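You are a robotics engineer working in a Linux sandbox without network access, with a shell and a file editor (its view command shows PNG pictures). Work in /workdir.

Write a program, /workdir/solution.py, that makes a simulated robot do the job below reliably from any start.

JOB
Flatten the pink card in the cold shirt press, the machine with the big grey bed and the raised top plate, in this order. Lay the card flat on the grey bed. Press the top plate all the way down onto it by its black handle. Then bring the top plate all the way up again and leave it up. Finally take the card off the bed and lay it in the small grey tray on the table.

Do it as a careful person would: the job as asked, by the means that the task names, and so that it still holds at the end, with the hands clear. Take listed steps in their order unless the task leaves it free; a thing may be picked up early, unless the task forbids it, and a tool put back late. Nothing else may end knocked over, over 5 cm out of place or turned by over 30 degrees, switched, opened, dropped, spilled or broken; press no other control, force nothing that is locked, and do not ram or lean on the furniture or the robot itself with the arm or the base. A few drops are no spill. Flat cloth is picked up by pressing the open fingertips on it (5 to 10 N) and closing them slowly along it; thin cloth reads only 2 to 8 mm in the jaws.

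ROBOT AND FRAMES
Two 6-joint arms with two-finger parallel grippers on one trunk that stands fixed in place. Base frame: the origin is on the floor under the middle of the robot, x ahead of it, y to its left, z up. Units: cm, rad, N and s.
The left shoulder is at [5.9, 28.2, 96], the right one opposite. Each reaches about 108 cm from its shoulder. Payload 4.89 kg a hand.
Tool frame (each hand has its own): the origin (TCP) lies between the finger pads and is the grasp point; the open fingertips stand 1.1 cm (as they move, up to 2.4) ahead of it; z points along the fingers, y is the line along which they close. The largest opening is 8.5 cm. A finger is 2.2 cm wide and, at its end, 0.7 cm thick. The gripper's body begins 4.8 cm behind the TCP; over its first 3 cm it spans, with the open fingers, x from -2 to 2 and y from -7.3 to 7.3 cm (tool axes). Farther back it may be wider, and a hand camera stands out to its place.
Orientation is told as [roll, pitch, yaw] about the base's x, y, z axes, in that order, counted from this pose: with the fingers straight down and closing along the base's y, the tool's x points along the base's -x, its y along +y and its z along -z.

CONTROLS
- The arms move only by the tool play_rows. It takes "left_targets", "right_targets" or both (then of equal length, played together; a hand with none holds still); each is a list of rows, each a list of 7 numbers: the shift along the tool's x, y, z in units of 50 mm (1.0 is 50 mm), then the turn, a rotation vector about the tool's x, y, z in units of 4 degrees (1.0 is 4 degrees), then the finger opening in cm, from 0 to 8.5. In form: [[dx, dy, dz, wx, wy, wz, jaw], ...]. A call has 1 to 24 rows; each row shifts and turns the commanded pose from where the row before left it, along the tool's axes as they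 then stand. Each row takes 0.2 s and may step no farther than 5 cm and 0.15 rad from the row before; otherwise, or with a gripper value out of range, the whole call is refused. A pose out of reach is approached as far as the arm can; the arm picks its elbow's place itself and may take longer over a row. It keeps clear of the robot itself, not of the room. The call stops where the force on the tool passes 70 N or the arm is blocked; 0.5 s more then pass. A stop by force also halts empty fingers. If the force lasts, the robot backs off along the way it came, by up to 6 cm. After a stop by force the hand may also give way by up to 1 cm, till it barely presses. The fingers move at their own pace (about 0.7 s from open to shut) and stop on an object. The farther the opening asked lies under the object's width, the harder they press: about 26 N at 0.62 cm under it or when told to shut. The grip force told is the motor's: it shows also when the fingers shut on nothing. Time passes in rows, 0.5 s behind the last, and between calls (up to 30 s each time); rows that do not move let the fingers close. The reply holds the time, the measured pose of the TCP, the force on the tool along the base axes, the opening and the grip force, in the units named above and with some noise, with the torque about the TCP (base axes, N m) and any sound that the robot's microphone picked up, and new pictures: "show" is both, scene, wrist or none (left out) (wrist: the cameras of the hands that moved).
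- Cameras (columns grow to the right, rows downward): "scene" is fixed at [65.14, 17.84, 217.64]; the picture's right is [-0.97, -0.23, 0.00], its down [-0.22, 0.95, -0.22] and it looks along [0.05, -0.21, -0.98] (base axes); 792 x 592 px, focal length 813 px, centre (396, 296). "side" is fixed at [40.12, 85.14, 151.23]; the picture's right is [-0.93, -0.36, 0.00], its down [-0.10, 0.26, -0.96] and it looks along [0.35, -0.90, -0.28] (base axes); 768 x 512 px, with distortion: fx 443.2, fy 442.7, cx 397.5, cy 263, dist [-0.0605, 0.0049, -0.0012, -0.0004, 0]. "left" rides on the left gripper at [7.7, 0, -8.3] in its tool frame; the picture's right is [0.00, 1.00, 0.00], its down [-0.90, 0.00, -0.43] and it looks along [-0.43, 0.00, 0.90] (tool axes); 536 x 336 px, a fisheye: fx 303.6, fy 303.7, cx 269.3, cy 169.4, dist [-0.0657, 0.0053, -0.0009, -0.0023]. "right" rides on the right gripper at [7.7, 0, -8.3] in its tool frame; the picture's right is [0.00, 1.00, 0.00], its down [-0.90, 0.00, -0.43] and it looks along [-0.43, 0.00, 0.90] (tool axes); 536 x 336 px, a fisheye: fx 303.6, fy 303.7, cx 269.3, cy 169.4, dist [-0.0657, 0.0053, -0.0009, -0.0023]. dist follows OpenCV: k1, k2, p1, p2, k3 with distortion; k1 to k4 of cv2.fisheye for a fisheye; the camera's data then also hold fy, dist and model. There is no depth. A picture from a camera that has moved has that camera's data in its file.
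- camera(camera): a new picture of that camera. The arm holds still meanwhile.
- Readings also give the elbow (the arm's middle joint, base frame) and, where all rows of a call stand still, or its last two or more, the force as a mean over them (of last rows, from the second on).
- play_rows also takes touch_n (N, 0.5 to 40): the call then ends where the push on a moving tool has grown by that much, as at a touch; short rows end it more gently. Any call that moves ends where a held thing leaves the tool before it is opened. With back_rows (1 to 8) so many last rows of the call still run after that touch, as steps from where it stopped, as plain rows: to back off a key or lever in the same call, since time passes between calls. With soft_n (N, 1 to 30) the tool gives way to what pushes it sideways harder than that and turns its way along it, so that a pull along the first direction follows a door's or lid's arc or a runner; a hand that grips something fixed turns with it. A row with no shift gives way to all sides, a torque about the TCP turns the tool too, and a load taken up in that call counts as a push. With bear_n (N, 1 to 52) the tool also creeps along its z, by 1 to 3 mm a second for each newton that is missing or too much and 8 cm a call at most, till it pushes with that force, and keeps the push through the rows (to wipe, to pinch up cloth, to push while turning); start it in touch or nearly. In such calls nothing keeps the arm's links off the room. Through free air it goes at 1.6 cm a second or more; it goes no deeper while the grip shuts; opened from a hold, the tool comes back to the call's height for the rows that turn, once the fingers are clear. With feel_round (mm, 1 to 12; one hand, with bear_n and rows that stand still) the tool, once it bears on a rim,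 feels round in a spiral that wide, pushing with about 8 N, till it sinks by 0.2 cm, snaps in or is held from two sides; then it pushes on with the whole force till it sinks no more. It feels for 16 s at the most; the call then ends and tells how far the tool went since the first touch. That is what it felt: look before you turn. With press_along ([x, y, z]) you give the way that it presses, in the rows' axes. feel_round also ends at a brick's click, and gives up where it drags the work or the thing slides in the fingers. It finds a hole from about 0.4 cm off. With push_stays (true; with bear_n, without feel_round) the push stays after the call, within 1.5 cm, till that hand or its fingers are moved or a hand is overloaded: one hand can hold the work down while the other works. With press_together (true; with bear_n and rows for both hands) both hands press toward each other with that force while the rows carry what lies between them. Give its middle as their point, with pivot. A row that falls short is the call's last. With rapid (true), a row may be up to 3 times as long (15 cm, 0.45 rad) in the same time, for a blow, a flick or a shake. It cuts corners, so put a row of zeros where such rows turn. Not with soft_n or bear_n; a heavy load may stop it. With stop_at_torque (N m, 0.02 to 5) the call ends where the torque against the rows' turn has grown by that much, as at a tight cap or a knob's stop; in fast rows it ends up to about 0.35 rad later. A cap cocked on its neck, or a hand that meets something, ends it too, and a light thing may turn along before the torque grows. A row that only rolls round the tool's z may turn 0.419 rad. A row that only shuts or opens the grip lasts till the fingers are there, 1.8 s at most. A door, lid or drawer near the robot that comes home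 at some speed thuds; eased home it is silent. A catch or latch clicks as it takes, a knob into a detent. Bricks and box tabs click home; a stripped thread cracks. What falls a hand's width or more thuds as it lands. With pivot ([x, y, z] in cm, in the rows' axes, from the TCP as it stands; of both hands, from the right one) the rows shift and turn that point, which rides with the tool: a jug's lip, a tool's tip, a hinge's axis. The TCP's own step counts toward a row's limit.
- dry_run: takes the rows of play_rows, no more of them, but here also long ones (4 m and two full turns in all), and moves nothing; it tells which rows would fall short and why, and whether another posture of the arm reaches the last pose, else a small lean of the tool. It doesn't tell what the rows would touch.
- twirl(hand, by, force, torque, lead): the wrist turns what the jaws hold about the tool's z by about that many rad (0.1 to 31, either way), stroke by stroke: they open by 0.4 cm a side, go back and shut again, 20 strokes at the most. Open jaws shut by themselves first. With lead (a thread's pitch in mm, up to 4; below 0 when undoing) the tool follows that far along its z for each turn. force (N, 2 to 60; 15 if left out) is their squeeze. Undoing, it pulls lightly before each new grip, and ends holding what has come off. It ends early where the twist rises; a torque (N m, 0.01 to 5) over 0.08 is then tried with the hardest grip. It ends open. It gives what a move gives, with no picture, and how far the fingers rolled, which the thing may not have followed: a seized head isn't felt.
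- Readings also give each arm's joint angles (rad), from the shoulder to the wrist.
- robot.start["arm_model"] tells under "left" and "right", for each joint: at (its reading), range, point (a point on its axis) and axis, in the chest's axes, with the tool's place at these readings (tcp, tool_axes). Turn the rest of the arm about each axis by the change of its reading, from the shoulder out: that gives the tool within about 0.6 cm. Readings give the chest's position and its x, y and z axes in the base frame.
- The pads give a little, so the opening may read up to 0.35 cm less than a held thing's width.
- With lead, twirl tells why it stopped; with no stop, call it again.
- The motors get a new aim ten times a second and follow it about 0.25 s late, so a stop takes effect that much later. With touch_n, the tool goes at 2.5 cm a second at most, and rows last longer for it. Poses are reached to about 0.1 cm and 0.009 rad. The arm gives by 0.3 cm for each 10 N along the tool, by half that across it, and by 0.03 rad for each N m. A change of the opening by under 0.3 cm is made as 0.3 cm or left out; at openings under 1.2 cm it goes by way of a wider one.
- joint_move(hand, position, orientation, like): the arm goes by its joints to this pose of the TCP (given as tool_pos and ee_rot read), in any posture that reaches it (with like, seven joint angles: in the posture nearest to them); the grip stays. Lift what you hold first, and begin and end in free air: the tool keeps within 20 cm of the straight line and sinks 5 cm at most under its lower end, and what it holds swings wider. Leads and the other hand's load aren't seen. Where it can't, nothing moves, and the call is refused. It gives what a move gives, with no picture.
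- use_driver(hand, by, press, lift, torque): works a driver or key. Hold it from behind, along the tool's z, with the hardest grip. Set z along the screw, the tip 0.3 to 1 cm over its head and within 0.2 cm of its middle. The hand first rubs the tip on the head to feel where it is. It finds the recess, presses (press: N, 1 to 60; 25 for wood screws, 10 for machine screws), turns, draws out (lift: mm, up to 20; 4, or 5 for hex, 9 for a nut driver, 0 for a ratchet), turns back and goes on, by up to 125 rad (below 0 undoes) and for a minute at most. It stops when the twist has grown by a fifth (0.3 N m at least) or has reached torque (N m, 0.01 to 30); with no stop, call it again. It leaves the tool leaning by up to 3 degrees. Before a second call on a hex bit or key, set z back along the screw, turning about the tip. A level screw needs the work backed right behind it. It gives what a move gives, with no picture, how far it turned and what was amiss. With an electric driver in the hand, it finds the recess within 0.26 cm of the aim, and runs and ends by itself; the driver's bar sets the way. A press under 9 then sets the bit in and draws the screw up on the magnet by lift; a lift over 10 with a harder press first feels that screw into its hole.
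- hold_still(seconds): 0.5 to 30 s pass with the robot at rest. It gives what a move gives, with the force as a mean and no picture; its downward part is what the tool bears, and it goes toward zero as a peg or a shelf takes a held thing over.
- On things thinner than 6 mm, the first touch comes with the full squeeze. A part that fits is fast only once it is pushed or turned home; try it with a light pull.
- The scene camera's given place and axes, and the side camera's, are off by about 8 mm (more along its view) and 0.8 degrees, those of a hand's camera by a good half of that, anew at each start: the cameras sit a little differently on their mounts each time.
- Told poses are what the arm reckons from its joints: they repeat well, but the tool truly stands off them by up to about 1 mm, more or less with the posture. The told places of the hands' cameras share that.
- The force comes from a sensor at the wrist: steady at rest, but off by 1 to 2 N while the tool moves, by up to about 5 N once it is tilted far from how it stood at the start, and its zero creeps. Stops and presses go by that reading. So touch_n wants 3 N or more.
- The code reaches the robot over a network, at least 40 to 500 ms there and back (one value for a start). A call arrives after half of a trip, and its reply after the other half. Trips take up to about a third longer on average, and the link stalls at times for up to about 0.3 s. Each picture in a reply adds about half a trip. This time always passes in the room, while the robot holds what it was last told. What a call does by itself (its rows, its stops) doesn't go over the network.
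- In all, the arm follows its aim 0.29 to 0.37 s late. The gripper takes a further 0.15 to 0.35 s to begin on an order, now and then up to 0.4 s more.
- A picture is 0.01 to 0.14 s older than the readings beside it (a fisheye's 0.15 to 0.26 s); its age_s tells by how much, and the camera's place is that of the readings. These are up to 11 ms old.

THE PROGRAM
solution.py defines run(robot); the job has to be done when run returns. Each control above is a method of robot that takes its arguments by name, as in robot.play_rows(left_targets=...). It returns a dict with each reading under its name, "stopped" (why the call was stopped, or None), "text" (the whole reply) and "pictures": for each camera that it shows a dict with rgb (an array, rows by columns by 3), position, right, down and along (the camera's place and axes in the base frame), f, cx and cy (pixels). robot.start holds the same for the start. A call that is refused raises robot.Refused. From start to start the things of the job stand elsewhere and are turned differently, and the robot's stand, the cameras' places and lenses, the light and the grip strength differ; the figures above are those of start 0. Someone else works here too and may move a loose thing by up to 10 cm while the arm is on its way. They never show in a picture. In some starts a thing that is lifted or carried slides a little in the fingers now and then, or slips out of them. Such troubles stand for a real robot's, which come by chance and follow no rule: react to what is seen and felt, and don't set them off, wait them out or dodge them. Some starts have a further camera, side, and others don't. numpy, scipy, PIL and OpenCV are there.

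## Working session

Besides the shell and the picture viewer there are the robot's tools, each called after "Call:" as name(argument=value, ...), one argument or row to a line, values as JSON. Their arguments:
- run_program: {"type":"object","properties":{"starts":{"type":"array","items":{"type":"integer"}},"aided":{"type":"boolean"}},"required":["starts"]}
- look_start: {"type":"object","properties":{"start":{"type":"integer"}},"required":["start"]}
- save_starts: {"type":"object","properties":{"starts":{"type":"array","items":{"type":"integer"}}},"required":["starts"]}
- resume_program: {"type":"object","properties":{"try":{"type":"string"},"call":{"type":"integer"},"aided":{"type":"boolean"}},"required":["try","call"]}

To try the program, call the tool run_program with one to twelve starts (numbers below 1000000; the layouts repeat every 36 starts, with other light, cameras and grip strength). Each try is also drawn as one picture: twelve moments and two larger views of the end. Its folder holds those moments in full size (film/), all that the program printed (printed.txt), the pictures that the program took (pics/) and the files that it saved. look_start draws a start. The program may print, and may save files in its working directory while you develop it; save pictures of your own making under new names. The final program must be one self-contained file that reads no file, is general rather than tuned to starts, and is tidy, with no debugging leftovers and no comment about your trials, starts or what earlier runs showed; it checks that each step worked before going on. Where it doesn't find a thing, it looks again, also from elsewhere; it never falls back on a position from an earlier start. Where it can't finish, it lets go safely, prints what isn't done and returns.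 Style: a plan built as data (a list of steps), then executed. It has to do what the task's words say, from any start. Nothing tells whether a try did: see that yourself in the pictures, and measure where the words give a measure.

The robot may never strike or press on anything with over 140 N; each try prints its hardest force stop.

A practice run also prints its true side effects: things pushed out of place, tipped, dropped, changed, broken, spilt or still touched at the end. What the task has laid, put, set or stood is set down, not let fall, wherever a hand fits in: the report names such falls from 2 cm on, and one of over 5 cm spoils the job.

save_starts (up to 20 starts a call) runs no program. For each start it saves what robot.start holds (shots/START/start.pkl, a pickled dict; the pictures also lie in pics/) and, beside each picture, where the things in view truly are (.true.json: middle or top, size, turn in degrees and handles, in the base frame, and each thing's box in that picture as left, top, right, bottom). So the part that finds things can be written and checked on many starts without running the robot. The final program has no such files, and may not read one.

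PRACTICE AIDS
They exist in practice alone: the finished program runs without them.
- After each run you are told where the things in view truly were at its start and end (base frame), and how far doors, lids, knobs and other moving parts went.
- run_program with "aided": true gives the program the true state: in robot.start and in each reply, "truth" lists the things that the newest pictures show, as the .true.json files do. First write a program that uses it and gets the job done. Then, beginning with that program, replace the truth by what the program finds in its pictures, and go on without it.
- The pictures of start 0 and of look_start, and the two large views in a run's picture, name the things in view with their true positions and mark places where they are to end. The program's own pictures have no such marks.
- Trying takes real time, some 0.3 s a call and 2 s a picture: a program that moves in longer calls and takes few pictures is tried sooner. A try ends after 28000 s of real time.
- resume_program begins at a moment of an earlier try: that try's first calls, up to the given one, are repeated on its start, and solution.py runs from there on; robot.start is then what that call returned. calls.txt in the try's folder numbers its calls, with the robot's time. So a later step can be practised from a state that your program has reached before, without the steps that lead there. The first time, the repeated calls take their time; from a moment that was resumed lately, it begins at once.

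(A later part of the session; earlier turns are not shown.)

View /workdir/dev/m1.png

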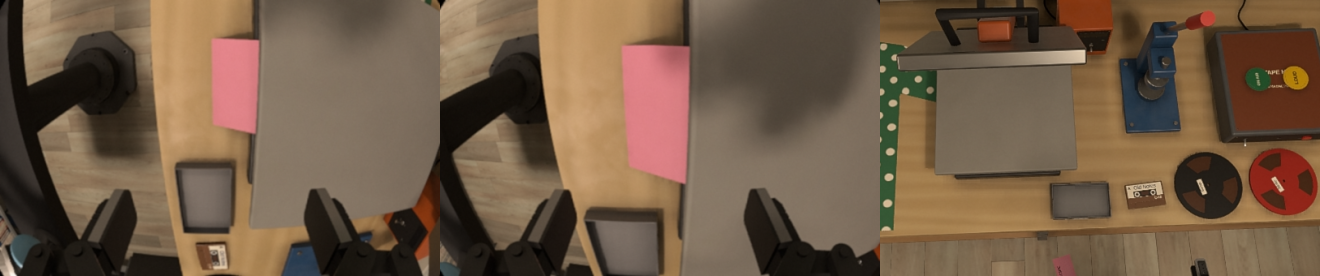

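```bash
cd /workdir && ls dev && cat dev/build.sh && wc -l dev/*.py && cat dev/b_motion.py
```

```text
a_vision.py
b_motion.py
build.sh
cam.py
cases.py
clear.py
col.py
exp1.py
exp2.py
exp3.py
exp4.py
exp5.py
exp6.py
exp7.py
h1.py
h2.py
k2.py
kin.py
lib0.py
lib1.py
m1.png
m2.png
mont.py
show.py
stat.py
summ.py
t1.py
t2.py
t3.py
t4.py
t5.py
test_drop.py
z_dev.py
#!/bin/bash
cd /workdir
if [ "$1" = clean ]; then cat dev/a_vision.py dev/b_motion.py > solution.py; else cat dev/a_vision.py dev/b_motion.py dev/z_dev.py $1 > solution.py; fi
python3 -m py_compile solution.py && rm -rf __pycache__ && wc -l solution.py
  301 dev/a_vision.py
  543 dev/b_motion.py
   26 dev/cam.py
    1 dev/cases.py
   31 dev/clear.py
   24 dev/col.py
   25 dev/exp1.py
   30 dev/exp2.py
   69 dev/exp3.py
   28 dev/exp4.py
  145 dev/exp5.py
  155 dev/exp6.py
   82 dev/exp7.py
   15 dev/h1.py
    7 dev/h2.py
   16 dev/k2.py
   48 dev/kin.py
   47 dev/lib0.py
   55 dev/lib1.py
   16 dev/mont.py
   12 dev/show.py
   18 dev/stat.py
   14 dev/summ.py
    6 dev/t1.py
   22 dev/t2.py
   29 dev/t3.py
   17 dev/t4.py
   16 dev/t5.py
   33 dev/test_drop.py
   77 dev/z_dev.py
 1908 total


# ---------------------------------------------------------------- motion

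LEFT, RIGHT = 1, -1
OPEN, NARROW, AJAR, SHUT = 8.5, 3.0, 1.4, 0.0   # openings of the jaws
DOWN = np.diag([-1.0, 1, -1, 1])                # the tool with its fingers straight down
LEFT_SHOULDER = (5.9, 28.2)


def level(side, pitch):
    """The tool pointing ahead and down by pitch, one jaw over the other, its camera to a side."""
    return frame(pitch=pitch - 90) @ frame(yaw=-90 * side) @ DOWN


def over(pose, height, back=0.0, aside=0.0, yaw=-90.0, lean=0.0):
    """The tool above a thing; its camera faces along yaw."""
    return frame(*pose[:3, 3], yaw=yaw) @ frame(-back, aside, height, pitch=lean) @ DOWN


def within_reach(pose):
    """An upright pose of the left hand, drawn toward the shoulder as far as the arm needs."""
    way = pose[:2, 3] - LEFT_SHOULDER
    excess = max(norm(way) - (109 - pose[2, 3] / 3), 0)
    return frame(*(-excess * way / norm(way))) @ pose


def to_vector(pose):
    return np.r_[pose[:3, 3], Rotation.from_matrix((pose @ DOWN)[:3, :3]).as_rotvec()]


def to_pose(vector):
    pose = frame(*vector[:3])
    pose[:3, :3] = Rotation.from_rotvec(vector[3:]).as_matrix()
    return pose @ DOWN


class Hand:
    """One arm. Each move starts from the measured pose, so errors do not add up."""

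    def __init__(self, robot, readings, name):
        self.robot, self.readings, self.name, self.jaw = robot, readings, name, OPEN

    def reading(self, key):
        return np.array(self.readings[f"{self.name}_{key}"])

    @property
    def pose(self):
        roll, pitch, yaw = np.degrees(self.reading("ee_rot"))
        return frame(*self.reading("tool_pos"), yaw, pitch, roll) @ DOWN

    def holds(self, thickness):
        return self.jaw == SHUT and 0.4 * thickness < self.reading("finger_gap") < thickness + 0.6

    def move(self, *poses, step=2.5, turn=0.12, jaw=None, rest=1, **options):
        """Go through the poses in rows of at most step and turn; True if a touch ended it."""
        self.jaw = self.jaw if jaw is None else jaw
        path = [self.pose]
        for pose in poses:
            start, end = to_vector(path[-1]), to_vector(pose)
            count = np.ceil(max(norm((end - start)[:3]) / step, norm((end - start)[3:]) / turn))
            path += [to_pose(vector) for vector in np.linspace(start, end, int(count) + 1)[1:]]
        path += path[-1:] * rest
        rows = []
        for before, after in zip(path, path[1:]):
            change = inv(before) @ after
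            spin = Rotation.from_matrix(change[:3, :3]).as_rotvec(degrees=True)
            rows.append(np.r_[change[:3, 3] / 5, spin / 4, self.jaw].tolist())
        for first in range(0, len(rows), 24):
            targets = {f"{self.name}_targets": rows[first:first + 24]}
            reply = self.robot.play_rows(**targets, **options)
            self.readings.update(reply)
            if "as much as was asked" in (reply["stopped"] or ""):
                return True
            if reply["stopped"] or "out of reach" in reply["text"]:
                raise Setback(reply["stopped"] or f"the {self.name} hand could not reach")
        return False

    def shift(self, x=0.0, y=0.0, z=0.0, **options):
        return self.move(frame(x, y, z) @ self.pose, **options)

    def withdraw(self, length, **options):
        return self.move(self.pose @ frame(z=-length), **options)

    def take_posture(self, pose, joints):
        angles = Rotation.from_matrix((pose @ DOWN)[:3, :3]).as_euler("xyz")
        self.readings.update(self.robot.joint_move(
            hand=self.name, position=pose[:3, 3].tolist(), orientation=angles.tolist(), like=joints))


# ---------------------------------------------------------------- the job

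LEFT_REST = frame(50, 34, 120) @ DOWN
RIGHT_REST = frame(44, -36, 112) @ level(RIGHT, 20)
RIGHT_POSTURE = [-0.07, -0.41, 0, 2.12, -0.22, -1.5, 1.55]   # wrist above the tool, clear of tops
LOOKOUTS = [(28, -4), (-20, 12), (46, 14)]                   # pairs of places to look from, in y
TRIES = 4

EDGE_X = 1.1            # the card's middle lies this far inside an edge when it is taken
TURN_X = 5.0            # there is room to turn the card this far inside the table's edge
ROOM_X = 9.5            # an upright hand fits this far inside the bed's edge
CARRY_PITCH, TRAY_PITCH = 25.0, 30.0
GRIP_ASIDE = 5.0        # each hand takes the handle this far from its middle
CATCH_SHARE = 40.0      # what the right hand bears of the pull that frees the catch


class Job:
    """What is known of the scene, and the actions that the plan is made of."""

    def __init__(self, robot):
        self.robot, self.readings = robot, dict(robot.start)
        self.left = Hand(robot, self.readings, "left")
        self.right = Hand(robot, self.readings, "right")
        self.mount = np.eye(4)                      # the error of the left camera's mount
        self.table = self.bed = self.hinge = None   # table and bed: the middles of their front edges
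        self.card = self.tray = None
        self.top, self.flat = None, False           # what the card lies on, and how
        self.held = None                            # the card in the right tool's frame
        self.plate = self.plate_up = None           # the plate's angle, now and when raised

    # ---- looking

    def travel(self, goal, jaw=OPEN):
        """Take the left hand to a pose, passing well above the bed and the table."""
        ground = self.card if self.table is None else self.table
        clear = 0 if ground is None else ground[2, 3] + BED_RISE + 5
        ends = [frame(z=max(clear - pose[2, 3], 0)) @ pose for pose in (self.left.pose, goal)]
        self.left.move(*ends, goal, jaw=jaw)

    def look(self, viewpoint=None):
        if viewpoint is not None:
            if self.bed is not None:
                viewpoint = frame(min(self.bed[0, 3] + 4 - viewpoint[0, 3], 0)) @ viewpoint
            self.travel(within_reach(viewpoint))
        self.readings.update(self.robot.hold_still(seconds=0.5))
        return View(self.robot.camera(camera="left")["pictures"]["left"], self.mount)

    def spot_card(self):
        """Roughly where the card is, from the fixed camera and from two lookouts."""
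        for pair in LOOKOUTS:
            self.travel(LEFT_REST)
            views = [View(self.robot.camera(camera="scene")["pictures"]["scene"])]
            spot = spot_pink(views + [self.look(frame(54, y, 118) @ DOWN) for y in pair])
            if spot is not None:
                return spot
        raise Setback("the card is not in sight")

    def find_card_and_table(self):
        """See the card from four sides, which also gives the table and the camera's mount."""
        self.card = self.spot_card()
        views = [self.look(over(self.card, 26, yaw=0))]
        card = find(views, CARD, self.card, (-12, 12), (-12, 12), ANY_HEIGHT)
        if card is None:
            raise Setback("the card is not where it showed")
        views += [self.look(over(card, 16, back=2, aside=2, yaw=-85)),
                  self.look(over(card, 16, back=5, aside=8, yaw=0, lean=-25)),
                  self.look(over(card, 16, back=2, aside=-2, yaw=85))]
        card, share = fit(views, CARD, card, ANY_HEIGHT, calibrate=True)
        if share < 0.8:
            raise Setback("the views of the card disagree")
        self.card, self.mount = card, inv(views[0].told) @ views[0].pose
        table = find(views[1::2], TABLE, frame(*card[:3, 3]) @ frame(z=-CARD_THICK),
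                     (-20, 0), (0, 0.5), share=0.3)
        if table is None:
            raise Setback("the table's edge is not in sight")
        self.table = table

    def find_bed(self):
        plane = self.table @ frame(z=BED_RISE)
        for y in (0, 12, -12):
            views = [self.look(over(plane @ frame(8, y), 17, yaw=0))]
            bed = find(views, BED, plane, (5, 30), (-25, 25))
            if bed is None:
                continue
            views.append(self.look(over(bed, 14, back=4, aside=3)))
            bed, share = fit(views, BED, bed, ON_PLANE)
            if share > 0.4:
                self.bed, self.hinge = bed, bed @ frame(HINGE_BACK, 0, HINGE_UP)
                self.table = self.table @ frame(y=offset(self.table, bed)[1])
                return
        raise Setback("the bed is not in sight")

    def find_tray(self):
        plane = self.table @ frame(z=TRAY_HEIGHT)
        for y in (-6, 10, -14, 26):
            view = self.look(over(plane @ frame(4, y), 22, yaw=0))
            tray = find([view], TRAY, plane, (3, 22), (y - 30, y + 30), share=0.3)
            if tray is not None:
                tray = find([self.look(over(tray, 12))], TRAY, tray, (-2, 2), (-2, 2))
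            if tray is not None:
                self.tray = self.table @ frame(*offset(self.table, tray))
                return
        raise Setback("the tray is not in sight")

    def find_handle(self):
        """Measure the plate's angle from in front of the raised handle."""
        self.travel(LEFT_REST)
        for standoff in (15, 20, 11):
            self.left.move(self.handle_pose(LEFT, PLATE_RAISED) @ frame(z=-standoff))
            angle = plate_angle(self.look(), self.hinge)
            if angle is not None:
                self.left.move(LEFT_REST)
                self.plate = angle
                self.plate_up = self.plate_up or angle
                return
        raise Setback("the handle is not in sight")

    def find_card(self):
        """Look at the card from right above; where it is gone, search for it. Gives the view."""
        for _ in range(TRIES):
            before = self.card
            view = self.look(over(before, 14))
            card = match_card(view, [top @ frame(*offset(top, before)[:2], CARD_THICK)
                                     for top in (self.table, self.bed)])
            self.card = self.spot_card() if card is None else card
            if card is not None and distance(card, before) < 3:
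                self.top = self.bed if offset(self.bed, card)[2] > -1.5 else self.table
                self.flat = abs(corners(self.top, card)[:, 2]).max() < 1.5
                return view
        raise Setback("the card could not be seen clearly")

    def check_scene(self):
        if any(thing is None for thing in (self.card, self.bed, self.tray, self.plate)):
            raise Setback("not everything was found")

    # ---- sliding the card with the left hand

    def press_down(self, spot, jaw, force, slack):
        """Set the fingertips down at a spot. Gives the options that keep the push up,
        or None if the card has meanwhile been moved by more than the slack."""
        self.travel(frame(z=4.5) @ spot @ DOWN, jaw)
        if not still_there(self.look(), CARD, self.card, slack):
            return None
        if not self.left.shift(z=-6, step=0.4, touch_n=3):
            raise Setback("the fingertips met nothing")
        push = {"bear_n": force, "press_along": (-self.left.pose[2, :3]).tolist()}
        self.left.move(rest=3, **push)
        return push

    def drag_card(self, goal, force=6):
        """Drag the card under the fingertips; the hand leans back to fit under the plate."""
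        x, y, z, _ = offset(self.top, self.card)
        if self.flat:
            x = max(x - 2, 3)
        else:
            points = corners(self.top, self.card)
            x, y, z = (points[points[:, 2].argsort()[:2]].mean(0) + (x, y, z)) / 2
        push = self.press_down(self.top @ frame(x, y, z, pitch=-25), NARROW, force, slack=2)
        if push:
            way = (goal - self.card)[:2, 3]
            self.left.shift(*way, step=0.7, **push)
            self.left.shift(z=2)
            self.card = frame(*way) @ self.card

    def push_card(self):
        """Square the card between the open fingers and push it part way over the edge."""
        x, y, _, yaw = offset(self.top, self.card)
        square = 90 if yaw < -8 else -90
        push = self.press_down(self.top @ frame(x, y, yaw=square + yaw), OPEN, 4, slack=1)
        if push:
            z = offset(self.top, self.left.pose)[2]
            overshoot = -16 * np.sign(yaw) if abs(yaw) > 3 else 0
            end = EDGE_X - (OPEN - CARD_DEPTH) / 2 - 0.2
            stages = [(x, square + overshoot), (x, square), (end, square), (EDGE_X, square)]
            self.left.move(*[self.top @ frame(x, y, z, yaw) @ DOWN for x, yaw in stages],
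                           step=0.4, turn=0.08, **push)
            self.left.shift(z=3, step=1)
            self.card = self.top @ frame(EDGE_X, y, CARD_THICK)

    def slide_to_edge(self):
        """Slide the card until it lies square, juts over the edge and is clear of the tray."""
        for _ in range(2 * TRIES):
            self.find_card()
            if self.in_tray(self.card[None, :3, 3]):
                raise Setback("the card lies on the tray")
            x, y, _, yaw = offset(self.top, self.card)
            lane, room = 0, ROOM_X
            if self.top is self.table:
                lane, room = max(offset(self.table, self.tray)[1] + 20, 0), TURN_X + 1.2
            in_lane = self.flat and abs(y - lane) < 3
            if in_lane and abs(x - EDGE_X) < 0.5 and abs(yaw) < 6:
                return
            if in_lane and (EDGE_X if abs(yaw) < 3 else TURN_X - 1) < x < room:
                self.push_card()
            else:
                self.drag_card(self.top @ frame(TURN_X, lane))
        raise Setback("the card would not come to the edge")

    # ---- carrying the card with the right hand

    def grip_card(self):
        """Take the jutting side of the card by its faces."""
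        x, y, _, yaw = offset(self.top, self.card)
        grip = self.top @ frame(-2.85, y, 0.3) @ level(RIGHT, 0)
        self.travel(over(self.card, 16, back=13, aside=2))
        self.right.move(frame(-4, -6, 8) @ grip @ frame(z=-4), grip @ frame(z=-4), jaw=NARROW)
        if not still_there(self.look(), CARD, self.card):
            raise Setback("the card was moved")
        if self.right.move(grip, step=0.6, touch_n=5):
            self.right.withdraw(0.4)
        self.right.move(jaw=SHUT)
        if not self.right.holds(CARD_THICK):
            raise Setback("the jaws missed the card")
        self.held = inv(grip) @ self.top @ frame(x, y, 0.3 + CARD_THICK / 2, yaw)
        self.travel(LEFT_REST)
        self.right.shift(z=1)

    def carry(self, *edges, pitch=CARRY_PITCH, **options):
        """Take the card's lowered far edge through these poses; True if a touch ended it."""
        hold = frame(pitch=pitch) @ frame(-CARD_DEPTH / 2, 0, CARD_THICK) @ inv(self.held)
        try:
            touched = self.right.move(*[edge @ hold for edge in edges], **{"step": 2, **options})
        finally:
            self.card = self.right.pose @ self.held
        if not self.right.holds(CARD_THICK):
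            raise Setback("the card slipped out")
        return touched

    def release_card(self):
        """With the far edge resting, let the card slide gently off the lower finger."""
        self.right.move(jaw=AJAR)
        self.right.withdraw(3.5, step=0.5)
        self.retire_right()

    def lay_on_bed(self):
        _, y, z, _ = offset(self.bed, self.right.pose @ self.held)
        if z < 0:
            self.carry(self.bed @ frame(-7, y, max(z, 3 - BED_RISE)), self.bed @ frame(-4.5, y, 1.5))
        self.carry(self.bed @ frame(12, 0, 1.5))
        if not self.carry(self.bed @ frame(12, 0, -1.5), step=0.3, touch_n=3):
            raise Setback("the card did not meet the bed")
        self.release_card()

    def check_on_bed(self):
        self.find_card()
        x, y, _ = corners(self.bed, self.card).T
        if self.top is not self.bed or not self.flat or x.min() < 1 or abs(y).max() > BED_WIDTH / 2 - 1:
            raise Setback("the card does not lie flat on the bed")

    def tray_floor(self, x, z):
        return self.tray @ frame(x, 0, z + TRAY_FLOOR - TRAY_HEIGHT)

    def hover_over_tray(self):
        """Bring the card just above the tray, and see how it sits in the fingers now."""
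        _, y, z, _ = offset(self.bed, self.right.pose @ self.held)
        if z > -BED_RISE / 2:
            self.carry(self.bed @ frame(-4.5, y, z), pitch=0)
        self.carry(self.bed @ frame(-4.5, y, 4.5 - BED_RISE))
        self.carry(self.tray_floor(0.6, 3.2), pitch=TRAY_PITCH)
        view = self.look(over(self.tray, 17, back=9, aside=2))
        card = find([view], CARD, self.card, (-3, 3), (-3, 3), share=0.4)
        if card is None:
            raise Setback("the held card is not in sight")
        self.held = self.held @ frame(*offset(self.card, card))
        if not still_there(view, TRAY, self.tray):
            raise Setback("the tray was moved")

    def lay_in_tray(self):
        wall = TRAY_DEPTH / 2 - TRAY_WALL - 0.3
        self.carry(self.tray_floor(wall - 0.7, 2.5), self.tray_floor(wall - 0.7, 0.6),
                   self.tray_floor(wall, 0.5), pitch=TRAY_PITCH, step=0.6)
        if not self.carry(self.tray_floor(wall, -1), pitch=TRAY_PITCH, step=0.2, touch_n=3):
            raise Setback("the card did not meet the tray")
        self.release_card()
        self.card = self.tray_floor(0, CARD_THICK)

    def in_tray(self, points):
        return (abs(apply(inv(self.tray), points)[:, :2]) < (TRAY_DEPTH / 2, TRAY_WIDTH / 2)).all()

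    def check_in_tray(self):
        """See that the card lies on the tray's floor; off the rim it is nudged in."""
        for _ in range(TRIES):
            tray = find([self.find_card()], TRAY, self.tray, (-11, 11), (-11, 11), share=0.3)
            if tray is None:
                break
            self.tray = self.table @ frame(*offset(self.table, tray))
            if self.flat and self.in_tray(corners(np.eye(4), self.card)):
                return
            if not self.in_tray(self.card[None, :3, 3]):
                break
            self.drag_card(self.tray, force=4)
        raise Setback("the card does not lie in the tray")

    # ---- working the press

    def handle_pose(self, side, angle):
        """A hand on the handle, turned inward so that there is room for the other."""
        bar = apply(frame(pitch=angle), (-HANDLE_OUT, side * GRIP_ASIDE, HANDLE_UP))
        return self.hinge @ frame(*bar) @ level(side, 12 + angle / 3) @ frame(pitch=-15)

    def felt_angle(self):
        x, _, z, _ = offset(self.hinge, self.left.pose)
        return np.degrees(np.arctan2(z, -x) - np.arctan2(HANDLE_UP, HANDLE_OUT))

    def grip_handle(self):
        if self.left.holds(2 * HANDLE_RADIUS):
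            return
        grip = self.handle_pose(LEFT, self.plate)
        self.travel(LEFT_REST)
        self.left.move(grip @ frame(z=-15), grip @ frame(z=-6), jaw=6)
        if self.left.move(grip, step=0.6, touch_n=8):
            raise Setback("the fingers bumped into the handle")
        self.left.move(jaw=SHUT)
        if not self.left.holds(2 * HANDLE_RADIUS):
            raise Setback("the jaws missed the handle")

    def turn_plate(self, angle, **options):
        """Lead the handle along its arc; True if a touch ended it."""
        start = self.left.pose @ inv(self.handle_pose(LEFT, self.plate))
        angles = np.linspace(self.plate, angle, int(abs(angle - self.plate) / 2) + 2)[1:]
        touched = self.left.move(*[start @ self.handle_pose(LEFT, a) for a in angles], **options)
        self.plate = self.felt_angle() if touched else angle
        if not self.left.holds(2 * HANDLE_RADIUS):
            raise Setback("the handle slipped out")
        return touched

    def shut_plate(self):
        self.turn_plate(3)
        if not self.turn_plate(-2.5, step=0.2, touch_n=18):
            raise Setback("the plate did not meet the bed")

    def check_plate_down(self):
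        if self.plate > 1.2:
            raise Setback("the plate is not all the way down")

    def free_catch(self):
        """The catch holds harder than one grip can pull, so the right hand lifts from below."""
        if self.plate > 3:
            return
        hook = self.handle_pose(RIGHT, self.plate) @ frame(z=1)
        hook = frame(z=OPEN / 2 - HANDLE_RADIUS - 0.6) @ hook
        self.right.move(hook @ frame(z=-10), hook @ frame(z=-5), jaw=OPEN)
        if self.right.move(hook, step=0.6, touch_n=8):
            raise Setback("the fingers bumped into the handle")
        idle, lift = self.right.reading("wrist_force"), 0
        try:
            while norm(self.right.reading("wrist_force") - idle) < CATCH_SHARE and lift < 3.5:
                self.right.shift(z=0.5, step=0.25, rest=2)
                lift += 0.5
            self.turn_plate(5.5, step=0.3)
        finally:
            self.right.shift(z=-lift, step=0.5)
        self.retire_right()

    def raise_plate(self):
        self.turn_plate(min(self.plate, self.plate_up - 8))
        self.turn_plate(self.plate_up - 2)
        self.turn_plate(self.plate_up + 3, step=0.2, touch_n=8)
        self.retire_left()

    def check_plate_up(self):
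        if self.plate > self.plate_up - 10:
            self.find_handle()
        if self.plate < self.plate_up - 0.8:
            raise Setback("the plate is not all the way up")

    # ---- making ready and clearing away

    def ready_right(self):
        if distance(self.right.pose, RIGHT_REST) > 3:
            self.right.take_posture(RIGHT_REST, RIGHT_POSTURE)

    def retire_right(self):
        if distance(self.right.pose, RIGHT_REST) > 3:
            self.right.move(self.right.pose @ frame(z=-11), RIGHT_REST)

    def retire_left(self):
        if self.left.jaw == SHUT:
            if self.left.holds(2 * HANDLE_RADIUS):
                self.plate = self.felt_angle()
            self.left.move(jaw=6)
        if tilt(self.left.pose @ DOWN) > 45 and distance(self.left.pose, self.hinge) < 55:
            self.left.withdraw(12)
        self.travel(LEFT_REST)

    def let_go(self):
        """Free both hands and bring them to rest; a card that is held goes back on the bed."""
        with suppress(Setback):
            self.retire_left()
        with suppress(Setback):
            if self.right.holds(CARD_THICK):
                self.lay_on_bed()
        with suppress(Setback):
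            if self.right.holds(CARD_THICK):
                self.right.shift(z=-2 * BED_RISE, step=0.4, touch_n=4)
                self.release_card()
            self.right.move(jaw=max(self.right.jaw, AJAR))
            self.retire_right()

    def check_hands_clear(self):
        if max(distance(self.left.pose, LEFT_REST), distance(self.right.pose, RIGHT_REST)) > 3:
            raise Setback("the hands are not clear")


# ---------------------------------------------------------------- the plan

Step = namedtuple("Step", "goal actions check")

PLAN = [
    Step("find the card, the press and the tray",
         [Job.ready_right, Job.find_card_and_table, Job.find_bed, Job.find_tray, Job.find_handle],
         Job.check_scene),
    Step("lay the card flat on the bed",
         [Job.slide_to_edge, Job.grip_card, Job.lay_on_bed],
         Job.check_on_bed),
    Step("press the top plate all the way down",
         [Job.grip_handle, Job.shut_plate],
         Job.check_plate_down),
    Step("bring the top plate all the way up",
         [Job.grip_handle, Job.free_catch, Job.raise_plate],
         Job.check_plate_up),
    Step("lay the card in the tray",
         [Job.find_tray, Job.slide_to_edge, Job.grip_card, Job.hover_over_tray, Job.lay_in_tray],
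         Job.check_in_tray),
    Step("move the hands clear",
         [Job.let_go],
         Job.check_hands_clear),
]


def perform(job, actions):
    """Do the actions in turn. After a setback, let go safely and give False."""
    try:
        for action in actions:
            action(job)
    except (Setback, job.robot.Refused) as setback:
        print(f"Setback in {action.__name__}: {setback}")
        job.let_go()
        return False
    return True


def run(robot):
    job = Job(robot)
    for index, step in enumerate(PLAN):
        for _ in range(TRIES):
            perform(job, step.actions)
            if perform(job, [step.check]):
                break
        else:
            print("Not done: " + "; ".join(rest.goal for rest in PLAN[index:]) + ".")
            return
    print("Done: the card was pressed and lies in the tray.")
```

```bash
cd /workdir && cat dev/a_vision.py
```

```text
"""Flatten the pink card in the cold shirt press, then lay it in the grey tray.

The left hand looks, slides the card until it juts over an edge, and works the
press's handle. The right hand takes the card by its faces, carries it, and helps
to lift the handle out of its catch. Every place comes from the cameras or from
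touch. Lengths are in cm, angles in degrees, forces in N; a pose is a 4 x 4 matrix.
"""
from collections import namedtuple
from contextlib import suppress

import cv2
import numpy as np
from numpy.linalg import inv, norm
from scipy.ndimage import gaussian_filter1d
from scipy.optimize import least_squares
from scipy.spatial.transform import Rotation

# Sizes of the things. Depth runs away from the robot, width across it.
CARD_DEPTH, CARD_WIDTH, CARD_THICK = 7.6, 12.7, 0.24
TRAY_DEPTH, TRAY_WIDTH, TRAY_HEIGHT, TRAY_WALL, TRAY_FLOOR = 9.0, 15.0, 2.0, 0.4, 0.3
BED_WIDTH, BED_THICK, BED_RISE = 36.0, 2.0, 9.0
HINGE_BACK, HINGE_UP = 40.5, 6.0                # from the middle of the bed's front edge
HANDLE_OUT, HANDLE_UP = 45.45, 5.0              # from the hinge, with the plate shut
HANDLE_RADIUS, PLATE_RAISED = 1.1, 55.0


class Setback(Exception):
    """Something did not go as planned; the step may be tried again."""


# ---------------------------------------------------------------- geometry

def frame(x=0.0, y=0.0, z=0.0, yaw=0.0, pitch=0.0, roll=0.0):
    pose = np.eye(4)
    pose[:3, :3] = Rotation.from_euler("xyz", [roll, pitch, yaw], degrees=True).as_matrix()
    pose[:3, 3] = x, y, z
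    return pose


def apply(pose, points):
    return np.asarray(points) @ pose[:3, :3].T + pose[:3, 3]


def offset(base, pose):
    """Where a rectangle lies on a base: x, y, z and its turn, between -90 and 90."""
    local = inv(base) @ pose
    yaw = np.degrees(np.arctan2(local[1, 0], local[0, 0]))
    return (*local[:3, 3], (yaw + 90) % 180 - 90)


def tilt(pose):
    return np.degrees(np.arccos(np.clip(pose[2, 2], -1, 1)))


def distance(one, other):
    return norm((one - other)[:3, 3])


def rectangle(depth, width):
    x, y = depth / 2, width / 2
    return [(-x, -y), (x, -y), (x, y), (-x, y), (-x, -y)]


def corners(base, card):
    """The card's corners, seen from a base."""
    return apply(inv(base) @ card, [(x, y, 0) for x, y in rectangle(CARD_DEPTH, CARD_WIDTH)[1:]])


# ---------------------------------------------------------------- perception

class View:
    """A picture and the pose of its camera, corrected by the error of its mount."""

    def __init__(self, picture, mount=np.eye(4)):
        self.lens = picture
        self.told = np.eye(4)
        self.told[:3] = np.array([picture[k] for k in ("right", "down", "along", "position")]).T
        self.pose = self.told @ mount
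        smooth = cv2.GaussianBlur(picture["rgb"].astype(np.float32), (0, 0), 0.8)
        self.image = np.log(smooth + 4)

    def colours(self, points):
        """Log colours at a 2-D array of points; NaN where they are out of sight."""
        lens = self.lens
        x, y, z = np.moveaxis(apply(inv(self.pose), points), -1, 0)
        off_axis = np.hypot(x, y) + 1e-9
        angle = np.arctan2(off_axis, z)
        if lens.get("model") == "fisheye":
            bend = np.polyval([*lens["dist"][::-1], 1], angle ** 2)
            x, y = x / off_axis * angle * bend, y / off_axis * angle * bend
        else:
            k1, k2, p1, p2, k3 = lens.get("dist", [0] * 5)
            x, y = x / np.maximum(z, 1), y / np.maximum(z, 1)
            r2 = x * x + y * y
            bend = np.polyval([k3, k2, k1, 1], r2)
            x, y = (x * bend + 2 * p1 * x * y + p2 * (r2 + 2 * x * x),
                    y * bend + 2 * p2 * x * y + p1 * (r2 + 2 * y * y))
        column = np.where(angle < 1.1, lens["f"] * x + lens["cx"], -9)
        row = np.clip(lens.get("fy", lens["f"]) * y + lens["cy"], -9, 9999)
        return cv2.remap(self.image, column.astype(np.float32), row.astype(np.float32),
                         cv2.INTER_LINEAR, borderValue=(np.nan,) * 3)


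def ramp(value, low, high):
    return np.clip((value - low) / (high - low), 0, 1)


def hues(colours):
    return colours[..., 0] - colours[..., 1], colours[..., 2] - colours[..., 1]


def pink(colours):
    red, blue = hues(colours)
    return (ramp(red + blue, 0, 0.45) * ramp(red, 1.1, 0.85) * ramp(blue, 0.45, 0.3)
            * ramp(blue, -0.4, -0.25) * ramp(colours[..., 0], 4.0, 4.4))


def wooden(colours):
    red, blue = hues(colours)
    return ramp(red - 2 * blue, 0.25, 1.1)


def not_wooden(colours):
    return 1 - wooden(colours)


def pale_grey(colours):
    red, blue = hues(colours)
    return ramp(np.hypot(red - 0.08, blue + 0.11), 0.33, 0.08) * ramp(colours[..., 1], 3.6, 5.0)


class Shape:
    """The outline of a slab's top face, and the colour that tells it from what is round it."""

    def __init__(self, corners, height, colour, yaws, contrast):
        points, normals = [], []
        for start, end in zip(corners, corners[1:]):
            start, end = np.array([*start, 0.0]), np.array([*end, 0.0])
            length = norm(end - start)
            along = (end - start) / length
            for part in np.linspace(0.6, length - 0.6, int(length * 2)):
                points.append(start + part * along)
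                normals.append([along[1], -along[0], 0])
        self.points, self.normals = np.array(points), np.array(normals)
        self.height, self.colour, self.yaws, self.contrast = height, colour, yaws, contrast


CARD = Shape(rectangle(CARD_DEPTH, CARD_WIDTH), CARD_THICK, pink, range(-90, 90, 5), 0.4)
TRAY = Shape(rectangle(TRAY_DEPTH, TRAY_WIDTH), TRAY_HEIGHT, not_wooden, range(-90, 90, 5), 0.3)
TABLE = Shape([(0, 25), (0, -25)], 0, wooden, range(-20, 21, 2), 0.12)
BED = Shape([(14, BED_WIDTH / 2), (0, BED_WIDTH / 2), (0, -BED_WIDTH / 2), (14, -BED_WIDTH / 2)],
            BED_THICK, pale_grey, range(-20, 21, 2), 0.3)

# How far a fit may move a pose: x, y, z, yaw, pitch, roll.
ON_PLANE = np.array([3, 3, 1e-3, 10, 1e-3, 1e-3])
ANY_HEIGHT = np.array([3, 3, 3, 10, 1e-3, 1e-3])
ANY_TILT = np.array([3, 3, 3, 10, 10, 10])
MOUNT_ERROR = np.array([0.5, 0.5, 0.5, 0.6, 0.6, 0.6])


def plane_grid(base, xs, ys):
    x, y = np.meshgrid(xs, ys, indexing="ij")
    return apply(base, np.stack([x, y, np.zeros_like(x)], -1))


def spot_pink(views):
    """The point within reach where several views agree on a pink patch, or None."""
    xs, ys = np.arange(30.0, 110), np.arange(-60.0, 60)
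    best, spot = 0.8, None
    for z in range(66, 106):
        grid = plane_grid(frame(z=z), xs, ys)
        seen = sum(np.nan_to_num(pink(view.colours(grid))) for view in views)
        patch = cv2.GaussianBlur(seen, (0, 0), 2.5) - cv2.GaussianBlur(seen, (0, 0), 8)
        if patch.max() > best:
            best, spot = patch.max(), frame(*grid.reshape(-1, 3)[patch.argmax()])
    return spot


def search(views, shape, base, x_range, y_range):
    """The best match of an outline in the plane of base: its contrast and its pose."""
    cell = 0.4
    half = int((norm(shape.points, axis=1).max() + 3) / cell)
    xs, ys = (np.arange(low - half * cell, high + half * cell, cell)
              for low, high in (x_range, y_range))
    layers = np.array([shape.colour(view.colours(plane_grid(base, xs, ys))) for view in views])
    seen = np.isfinite(layers).sum(0)
    image = np.where(seen, np.nansum(layers, 0) / np.maximum(seen, 1), 0.5).astype(np.float32)
    band = np.array([0.4, 0.8, 1.2, 1.6, 2.0])
    best, pose = -np.inf, None
    for yaw in shape.yaws:
        kernel = np.zeros((2 * half + 1,) * 2, np.float32)
        for sign in (-1, 1):
            points = shape.points[:, None] - sign * band[:, None] * shape.normals[:, None]
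            index = np.rint(apply(frame(yaw=yaw), points.reshape(-1, 3)) / cell).astype(int) + half
            np.add.at(kernel, (index[:, 0], index[:, 1]), sign / len(index))
        score = cv2.matchTemplate(image, kernel, cv2.TM_CCORR)
        if score.max() > best:
            i, j = np.unravel_index(score.argmax(), score.shape)
            best, pose = score.max(), base @ frame(xs[i + half], ys[j + half], yaw=yaw)
    return best, pose


def edge_rays(view, shape, pose, reach):
    """Outline points near which the view shows an edge, their normals, and the rays to it."""
    eye = apply(inv(pose), view.pose[:3, 3])
    facing = ((eye - shape.points) * shape.normals).sum(1) > 0
    points = shape.points - np.outer(facing, [0, 0, shape.height])
    pitch = norm(eye) / view.lens["f"] / 3
    margin = 9
    count = int(reach / pitch) + margin
    shifts = pitch * np.arange(-count, count + 1)
    samples = apply(pose, points[:, None] + shifts[:, None] * shape.normals[:, None])
    colours = view.colours(samples)
    visible = np.isfinite(colours).all((1, 2))
    colours = np.nan_to_num(colours)
    profile = shape.colour(colours)
    peak = gaussian_filter1d(profile, 4, axis=1, order=1)[:, margin:-margin].argmin(1) + margin
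    each = np.arange(len(points))
    drop = profile[each, peak - margin] - profile[each, peak + margin]
    keep = visible & (drop > shape.contrast)
    # The edge lies where the inner colour has half given way to the outer one.
    window = np.exp(colours[each[:, None], peak[:, None] + np.arange(-margin, margin + 1)])
    window -= window[:, -1:]
    inner = (window * window[:, :1]).sum(2) / ((window[:, :1] ** 2).sum(2) + 1)
    shift = shifts[peak] + pitch * (np.clip(inner, 0, 1).sum(1) - margin - 0.5)
    rays = apply(inv(view.pose) @ pose, points + shift[:, None] * shape.normals)
    return points[keep], shape.normals[keep], rays[keep]


def edge_misses(camera, pose, points, normals, rays):
    """How far outside the outline the rays pass."""
    local = inv(pose) @ camera
    eye, rays = local[:3, 3], rays @ local[:3, :3].T
    hits = eye + rays * ((points[:, 2] - eye[2]) / rays[:, 2])[:, None]
    return ((hits - points) * normals).sum(1)


def fit(views, shape, pose, freedom, calibrate=False):
    """Fit an outline to the edges in the views: its pose, and the share that is matched.

    With calibrate, the views' common camera mount is corrected as well.
    """
    spread = np.r_[freedom, MOUNT_ERROR] if calibrate else freedom
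    change = np.zeros(len(spread))

    def cameras(values):
        return [view.told @ frame(*values[6:]) if calibrate else view.pose for view in views]

    def misses(values):
        return np.concatenate([edge_misses(camera, pose @ frame(*values[:6]), *edge)
                               for camera, edge in zip(cameras(values), edges)])

    for reach in (1.2, 0.6, 0.3):
        edges = [edge_rays(view, shape, pose @ frame(*change[:6]), reach) for view in views]
        change = least_squares(lambda values: np.r_[misses(values), 0.1 * values / spread], change,
                               x_scale=spread, loss="cauchy", f_scale=reach / 4).x
        for view, camera in zip(views, cameras(change)):
            view.pose = camera
    matched = (abs(misses(change)) < 0.12).sum() / len(shape.points) / len(views)
    return pose @ frame(*change[:6]), matched


def find(views, shape, base, x_range, y_range, freedom=ON_PLANE, share=0.5):
    """The pose of a shape near the plane of base, or None if it is not clearly there."""
    contrast, pose = search(views, shape, base, x_range, y_range)
    if contrast < shape.contrast:
        return None
    pose, matched = fit(views, shape, pose, freedom)
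    return pose if matched >= share else None


def still_there(view, shape, pose, slack=1.0):
    seen = find([view], shape, pose, (-10, 10), (-10, 10), share=0.2)
    return seen is not None and distance(seen, pose) < slack


def match_card(view, planes):
    """The card's pose on one of the planes, or tilted if that fits clearly better; or None."""
    best, card = 0.5, None
    for plane in planes:
        _, guess = search([view], CARD, plane, (-12, 12), (-12, 12))
        for freedom, handicap in ((ON_PLANE, 0), (ANY_TILT, 0.1)):
            pose, matched = fit([view], CARD, guess, freedom)
            if matched - handicap > best:
                best, card = matched - handicap, pose
    return card


def plate_angle(view, hinge):
    """The plate's angle, from where its dark handle shows; None if it does not."""
    bar = [(-HANDLE_OUT, y, HANDLE_UP) for y in np.linspace(-5, 7, 25)]
    best, found = 0.3, None
    for angle in np.arange(30, 70, 0.1):
        middle = apply(hinge @ frame(pitch=angle), bar)
        across = np.cross(hinge[:3, 1], middle[0] - view.pose[:3, 3])
        shifts = np.outer([-1.6, -1.2, -0.3, 0, 0.3, 1.2, 1.6], across / norm(across))
        light = view.colours(middle + shifts[:, None])[..., 1].mean(1)
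        darkness = min(light[:2].mean(), light[5:].mean()) - light[2:5].mean()
        if darkness > best:
            best, found = darkness, angle
    return found
```

```bash
cd /workdir && cat dev/test_drop.py dev/cases.py dev/z_dev.py dev/stat.py dev/show.py dev/mont.py && ls runs runs/015 && ls runs/015/*22* | head -30
```

```text
# test harness: drop the card somewhere on the way, then let the plan's own step recover
def _case(job):
    k = _TRUTH["tape log card"]; return CASES[(round(k["centre"][1] * 10), )] 
def _drop(job):
    kind, v = _JOB_CASE[0]
    job.slide_to_edge(); job.grip_card()
    _, y, z, _ = offset(job.bed, job.right.pose @ job.held)
    if kind == "tray":
        job.carry(job.bed @ frame(-4.5, y, 4.5 - BED_RISE))
        f = 1 - v / 19
        job.carry(job.bed @ frame(-4.5 - 1.9 * f, -19 + v, 4.5 - f - BED_RISE), pitch=25 + 5 * f)
    else:
        job.carry(job.bed @ frame(-7, y, 3 - BED_RISE), job.bed @ frame(-4.5, y, 1.5), job.bed @ frame(v, y, 1.5))
    job.right.move(job.right.pose @ frame(z=-4), step=4, jaw=3)
    job.card = job.right.pose @ frame(z=4) @ job.held
    job.retire_right()
    job.robot.camera(camera="scene")
    k = _TRUTH["tape log card"]; print("case", kind, v, "landed", np.round(np.array(k["centre"]) - job.bed[:3, 3], 1), k["yaw"], k["tilt"])
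_JOB_CASE = []
_run2 = run
def run(robot):
    global PLAN
    y = [t for t in robot.start["truth"] if t["name"] == "tape log card"][0]["centre"][1]
    _JOB_CASE.append(CASES[round(y, 1)])
    PLAN = [PLAN[0], Step("drop", [_drop], lambda job: None), PLAN[4 if _JOB_CASE[0][0] == "tray" else 1], PLAN[5]]
    step = PLAN[2]
    PLAN[2] = Step(step.goal, [], step.check)
    _perform = perform; first = [True]
    def acts(job):
        if first[0]: first[0] = False; return
        for a in step.actions: a(job)
    PLAN[2] = Step(step.goal, [acts], step.check)
    _run2(robot)
CASES = {7.9: ("tray", 11), 4.7: ("tray", 8.5), 8.4: ("tray", 6), 15.3: ("tray", 3), 11.6: ("bed", -1), 10.4: ("bed", 2)}


# ---------------------------------------------------------------- DEV ONLY
import pickle, functools, traceback
np.set_printoptions(precision=2, suppress=True, linewidth=220)
_F = open("log.txt", "w"); _VIEWS = []; _TRUTH = {}; _STACK = []; _JOB = []
def _log(*a): print(*a, file=_F, flush=True)
class _Spy:
    def __init__(s, robot):
        s._r = robot; s.start = robot.start; s.Refused = robot.Refused; s.n = 0; s._take(robot.start)
    def _take(s, r):
        for t in r.get("truth") or []: _TRUTH[t["name"] + ("/top" if "top" in t else "")] = t
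    def __getattr__(s, name):
        def call(**kw):
            r = getattr(s._r, name)(**kw); s.n += 1; s._take(r); where = _STACK[-1] if _STACK else ""
            if name == "camera":
                j = _JOB[0]
                _VIEWS.append(dict(tag=f"{s.n}", where=where, cam=kw["camera"], pic=r["pictures"][kw["camera"]], truth=dict(_TRUTH), mount=j.mount.copy(), left=j.left.pose, right=j.right.pose))
                _log(f"#{s.n} {where} CAM {kw['camera']}")
            elif name != "hold_still":
                h = "right" if "right_targets" in kw or kw.get("hand") == "right" else "left"
                extra = [l for l in r["text"].split("\n") if not l.startswith(("time", "left_", "right_", "chest", "stopped", "stops so far")) and "joints allow" not in l]
                st = r["stopped"] or ""
                opts = {k: v for k, v in kw.items() if k in ("touch_n", "bear_n")}
                o = "left" if h == "right" else "right"
                both = f" {o}F={np.array(r[o + '_wrist_force'])}" if where in ("free_catch", "turn_plate") and o + "_wrist_force" in r else ""
                _log(f"#{s.n} {where} t={r['time']:.0f} {h[0]} p={np.array(r[h + '_tool_pos'])} F={np.array(r[h + '_wrist_force'])} gap={r[h + '_finger_gap']} g={r[h + '_gripper_force']}{both}", *opts.items(), "TOUCH" if "as much as" in st else st, *extra)
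            return r
        return call
def _true():
    o = {}
    k = _TRUTH.get("tape log card")
    if k: o["card"] = frame(k["centre"][0], k["centre"][1], k["centre"][2] + 0.14, yaw=k["yaw"] + 90)
    k = _TRUTH.get("blank badge tray")
    if k: o["tray"] = frame(k["centre"][0], k["centre"][1], k["centre"][2] + 1, yaw=k["yaw"] + 90)
    k = _TRUTH.get("shirt press bed/top")
    if k: o["bed"] = frame(*np.array(k["top"]) - [17, 0, 0]); o["table"] = o["bed"] @ frame(-14, 0, -9)
    return o
_SHOW = dict(find_card_and_table="card table", find_bed="bed table", find_tray="tray", find_card="card", check_in_tray="tray", hover_over_tray="held", find_handle="plate", check_plate_down="plate", spot_card="")
def _wrap(name, f):
    @functools.wraps(f)
    def g(self, *a, **k):
        if not _JOB: _JOB.append(self)
        _STACK.append(name)
        try: res = f(self, *a, **k)
        except Setback as e: _log("SETBACK", name, e); raise
        finally: _STACK.pop()
        T = _true()
        for what in _SHOW.get(name, "").split():
            if what == "plate": _log("   == plate %.2f" % self.plate, "true", _TRUTH.get("shirt press platen", {}).get("now")); continue
            est = self.right.pose @ self.held if what == "held" else getattr(self, what)
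            if est is None: continue
            t = T.get("card" if what == "held" else what)
            _log("   ==", what, np.array(offset(np.eye(4), est)), "err", None if t is None else np.array(offset(t, est)), ("flat", bool(self.flat), "tilt %.0f true" % tilt(est), _TRUTH.get("tape log card", {}).get("tilt")) if name == "find_card" else "")
        if name == "spot_card": _log("   ==", name, res[:3, 3])
        if name in ("grip_card", "hover_over_tray"): _log("   == inhand", np.array(offset(inv(level(RIGHT, 0)), self.held)))
        return res
    return g
for _n, _f in list(vars(Job).items()):
    if callable(_f) and not _n.startswith("_") and _n not in ("travel", "look", "carry", "handle_pose", "felt_angle", "tray_floor", "in_tray"):
        setattr(Job, _n, _wrap(_n, _f))
PLAN = [Step(s.goal, [getattr(Job, a.__name__) for a in s.actions], getattr(Job, s.check.__name__)) for s in PLAN]
_fit, _search = fit, search
def _nm(shape): return {id(CARD): "card", id(TRAY): "tray", id(BED): "bed", id(TABLE): "table"}[id(shape)]
def fit(views, shape, pose, freedom, calibrate=False):
    p, m = _fit(views, shape, pose, freedom, calibrate)
    _log("      fit", _nm(shape), len(views), "share %.2f" % m, np.array(offset(np.eye(4), p)), "tilt %.1f" % tilt(p)); return p, m
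def search(views, shape, *a):
    c, p = _search(views, shape, *a); _log("      search", _nm(shape), "contrast %.2f" % c); return c, p
_still = still_there
def still_there(view, shape, pose, *a):
    r = _still(view, shape, pose, *a); _log("   == still", _nm(shape), r); return r
_run = run
def run(robot):
    try: _run(_Spy(robot))
    except Exception: _log(traceback.format_exc()); raise
    finally: pickle.dump(_VIEWS, open("views.pkl", "wb"))
import sys,glob,re,numpy as np
np.set_printoptions(precision=2,suppress=True,linewidth=200)
A={}
for f in sorted(sum([glob.glob(f'runs/{p}*/log.txt') for p in sys.argv[1:]],[])):
    where=''; 
    for l in open(f):
        m=re.match(r'#\d+ (\w+)',l)
        if m: where=m[1]
        m=re.match(r'\s+== (\w+) \[.*\] err \[(.*?)\]',l)
        if m: A.setdefault(('err',m[1],where),[]).append(np.array(m[2].split(),float))
        m=re.match(r'\s+fit (\w+) (\d) share (\S+)',l)
        if m and where!='find_card': A.setdefault(('share',m[1],m[2],where),[]).append([float(m[3])])
        m=re.match(r'\s+search (\w+) contrast (\S+)',l)
        if m and where!='find_card': A.setdefault(('contrast',m[1],where),[]).append([float(m[2])])
        m=re.match(r'\s+== plate (\S+) true (\S+)',l)
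        if m: A.setdefault(('plate',where),[]).append([float(m[1])])
for k,v in A.items():
    v=np.array(v); print(*k,len(v),v.min(0),v.max(0))
import sys,pickle,cv2
sys.path.insert(0,'/workdir/dev')
from mont import mont
def views(run): return pickle.load(open(f'/workdir/runs/{run}/views.pkl','rb'))
if __name__=='__main__':
    out,cols,w=sys.argv[1],int(sys.argv[2]),int(sys.argv[3]); ims=[]
    for spec in sys.argv[4:]:
        run,tags=spec.split(':')
        for v in views(run):
            if v['tag'] in tags.split(','):
                im=v['pic']['rgb'][...,::-1].copy(); cv2.putText(im,run[-7:]+' '+v['tag'],(4,14),0,0.5,(0,255,255),1); ims.append(im)
    mont(ims,out,cols,w)
import sys,cv2,numpy as np
def mont(files,out,cols=3,w=640):
    ims=[]
    for f in files:
        im=cv2.imread(f) if isinstance(f,str) else f
        h=int(round(im.shape[0]*w/im.shape[1]))
        im=cv2.resize(im,(w,h),interpolation=cv2.INTER_AREA if w<im.shape[1] else cv2.INTER_CUBIC)
        if isinstance(f,str): cv2.putText(im,f[-32:],(4,14),0,0.45,(0,255,255),1)
        ims.append(im)
    H=max(i.shape[0] for i in ims)
    rows=(len(ims)+cols-1)//cols
    M=np.zeros((rows*H,cols*w,3),np.uint8)
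    for k,i in enumerate(ims): M[k//cols*H:k//cols*H+i.shape[0],k%cols*w:k%cols*w+w]=i
    cv2.imwrite(out,M)
if __name__=='__main__':
    mont(sys.argv[4:],sys.argv[1],int(sys.argv[2]),int(sys.argv[3]))
runs:
003_start2
004_start0
005_start2
006_start2
007_start6
008_start6
009_start0
009_start1
009_start10
009_start11
009_start19
009_start22
009_start3
009_start4
009_start5
009_start7
009_start8
009_start9
010_start10
010_start19
010_start22
010_start5
010_start8
010_start9
011_start2
011_start5
012_start2
012_start5
013_start120
013_start121
013_start122
013_start123
013_start124
013_start125
013_start126
013_start127
013_start128
013_start129
013_start131
013_start135
014_start121
014_start123
014_start127
014_start208
014_start319
014_start431
015_start0
015_start1
015_start10
015_start22
015_start28
015_start4ls: cannot access 'runs/015': No such file or directory
```

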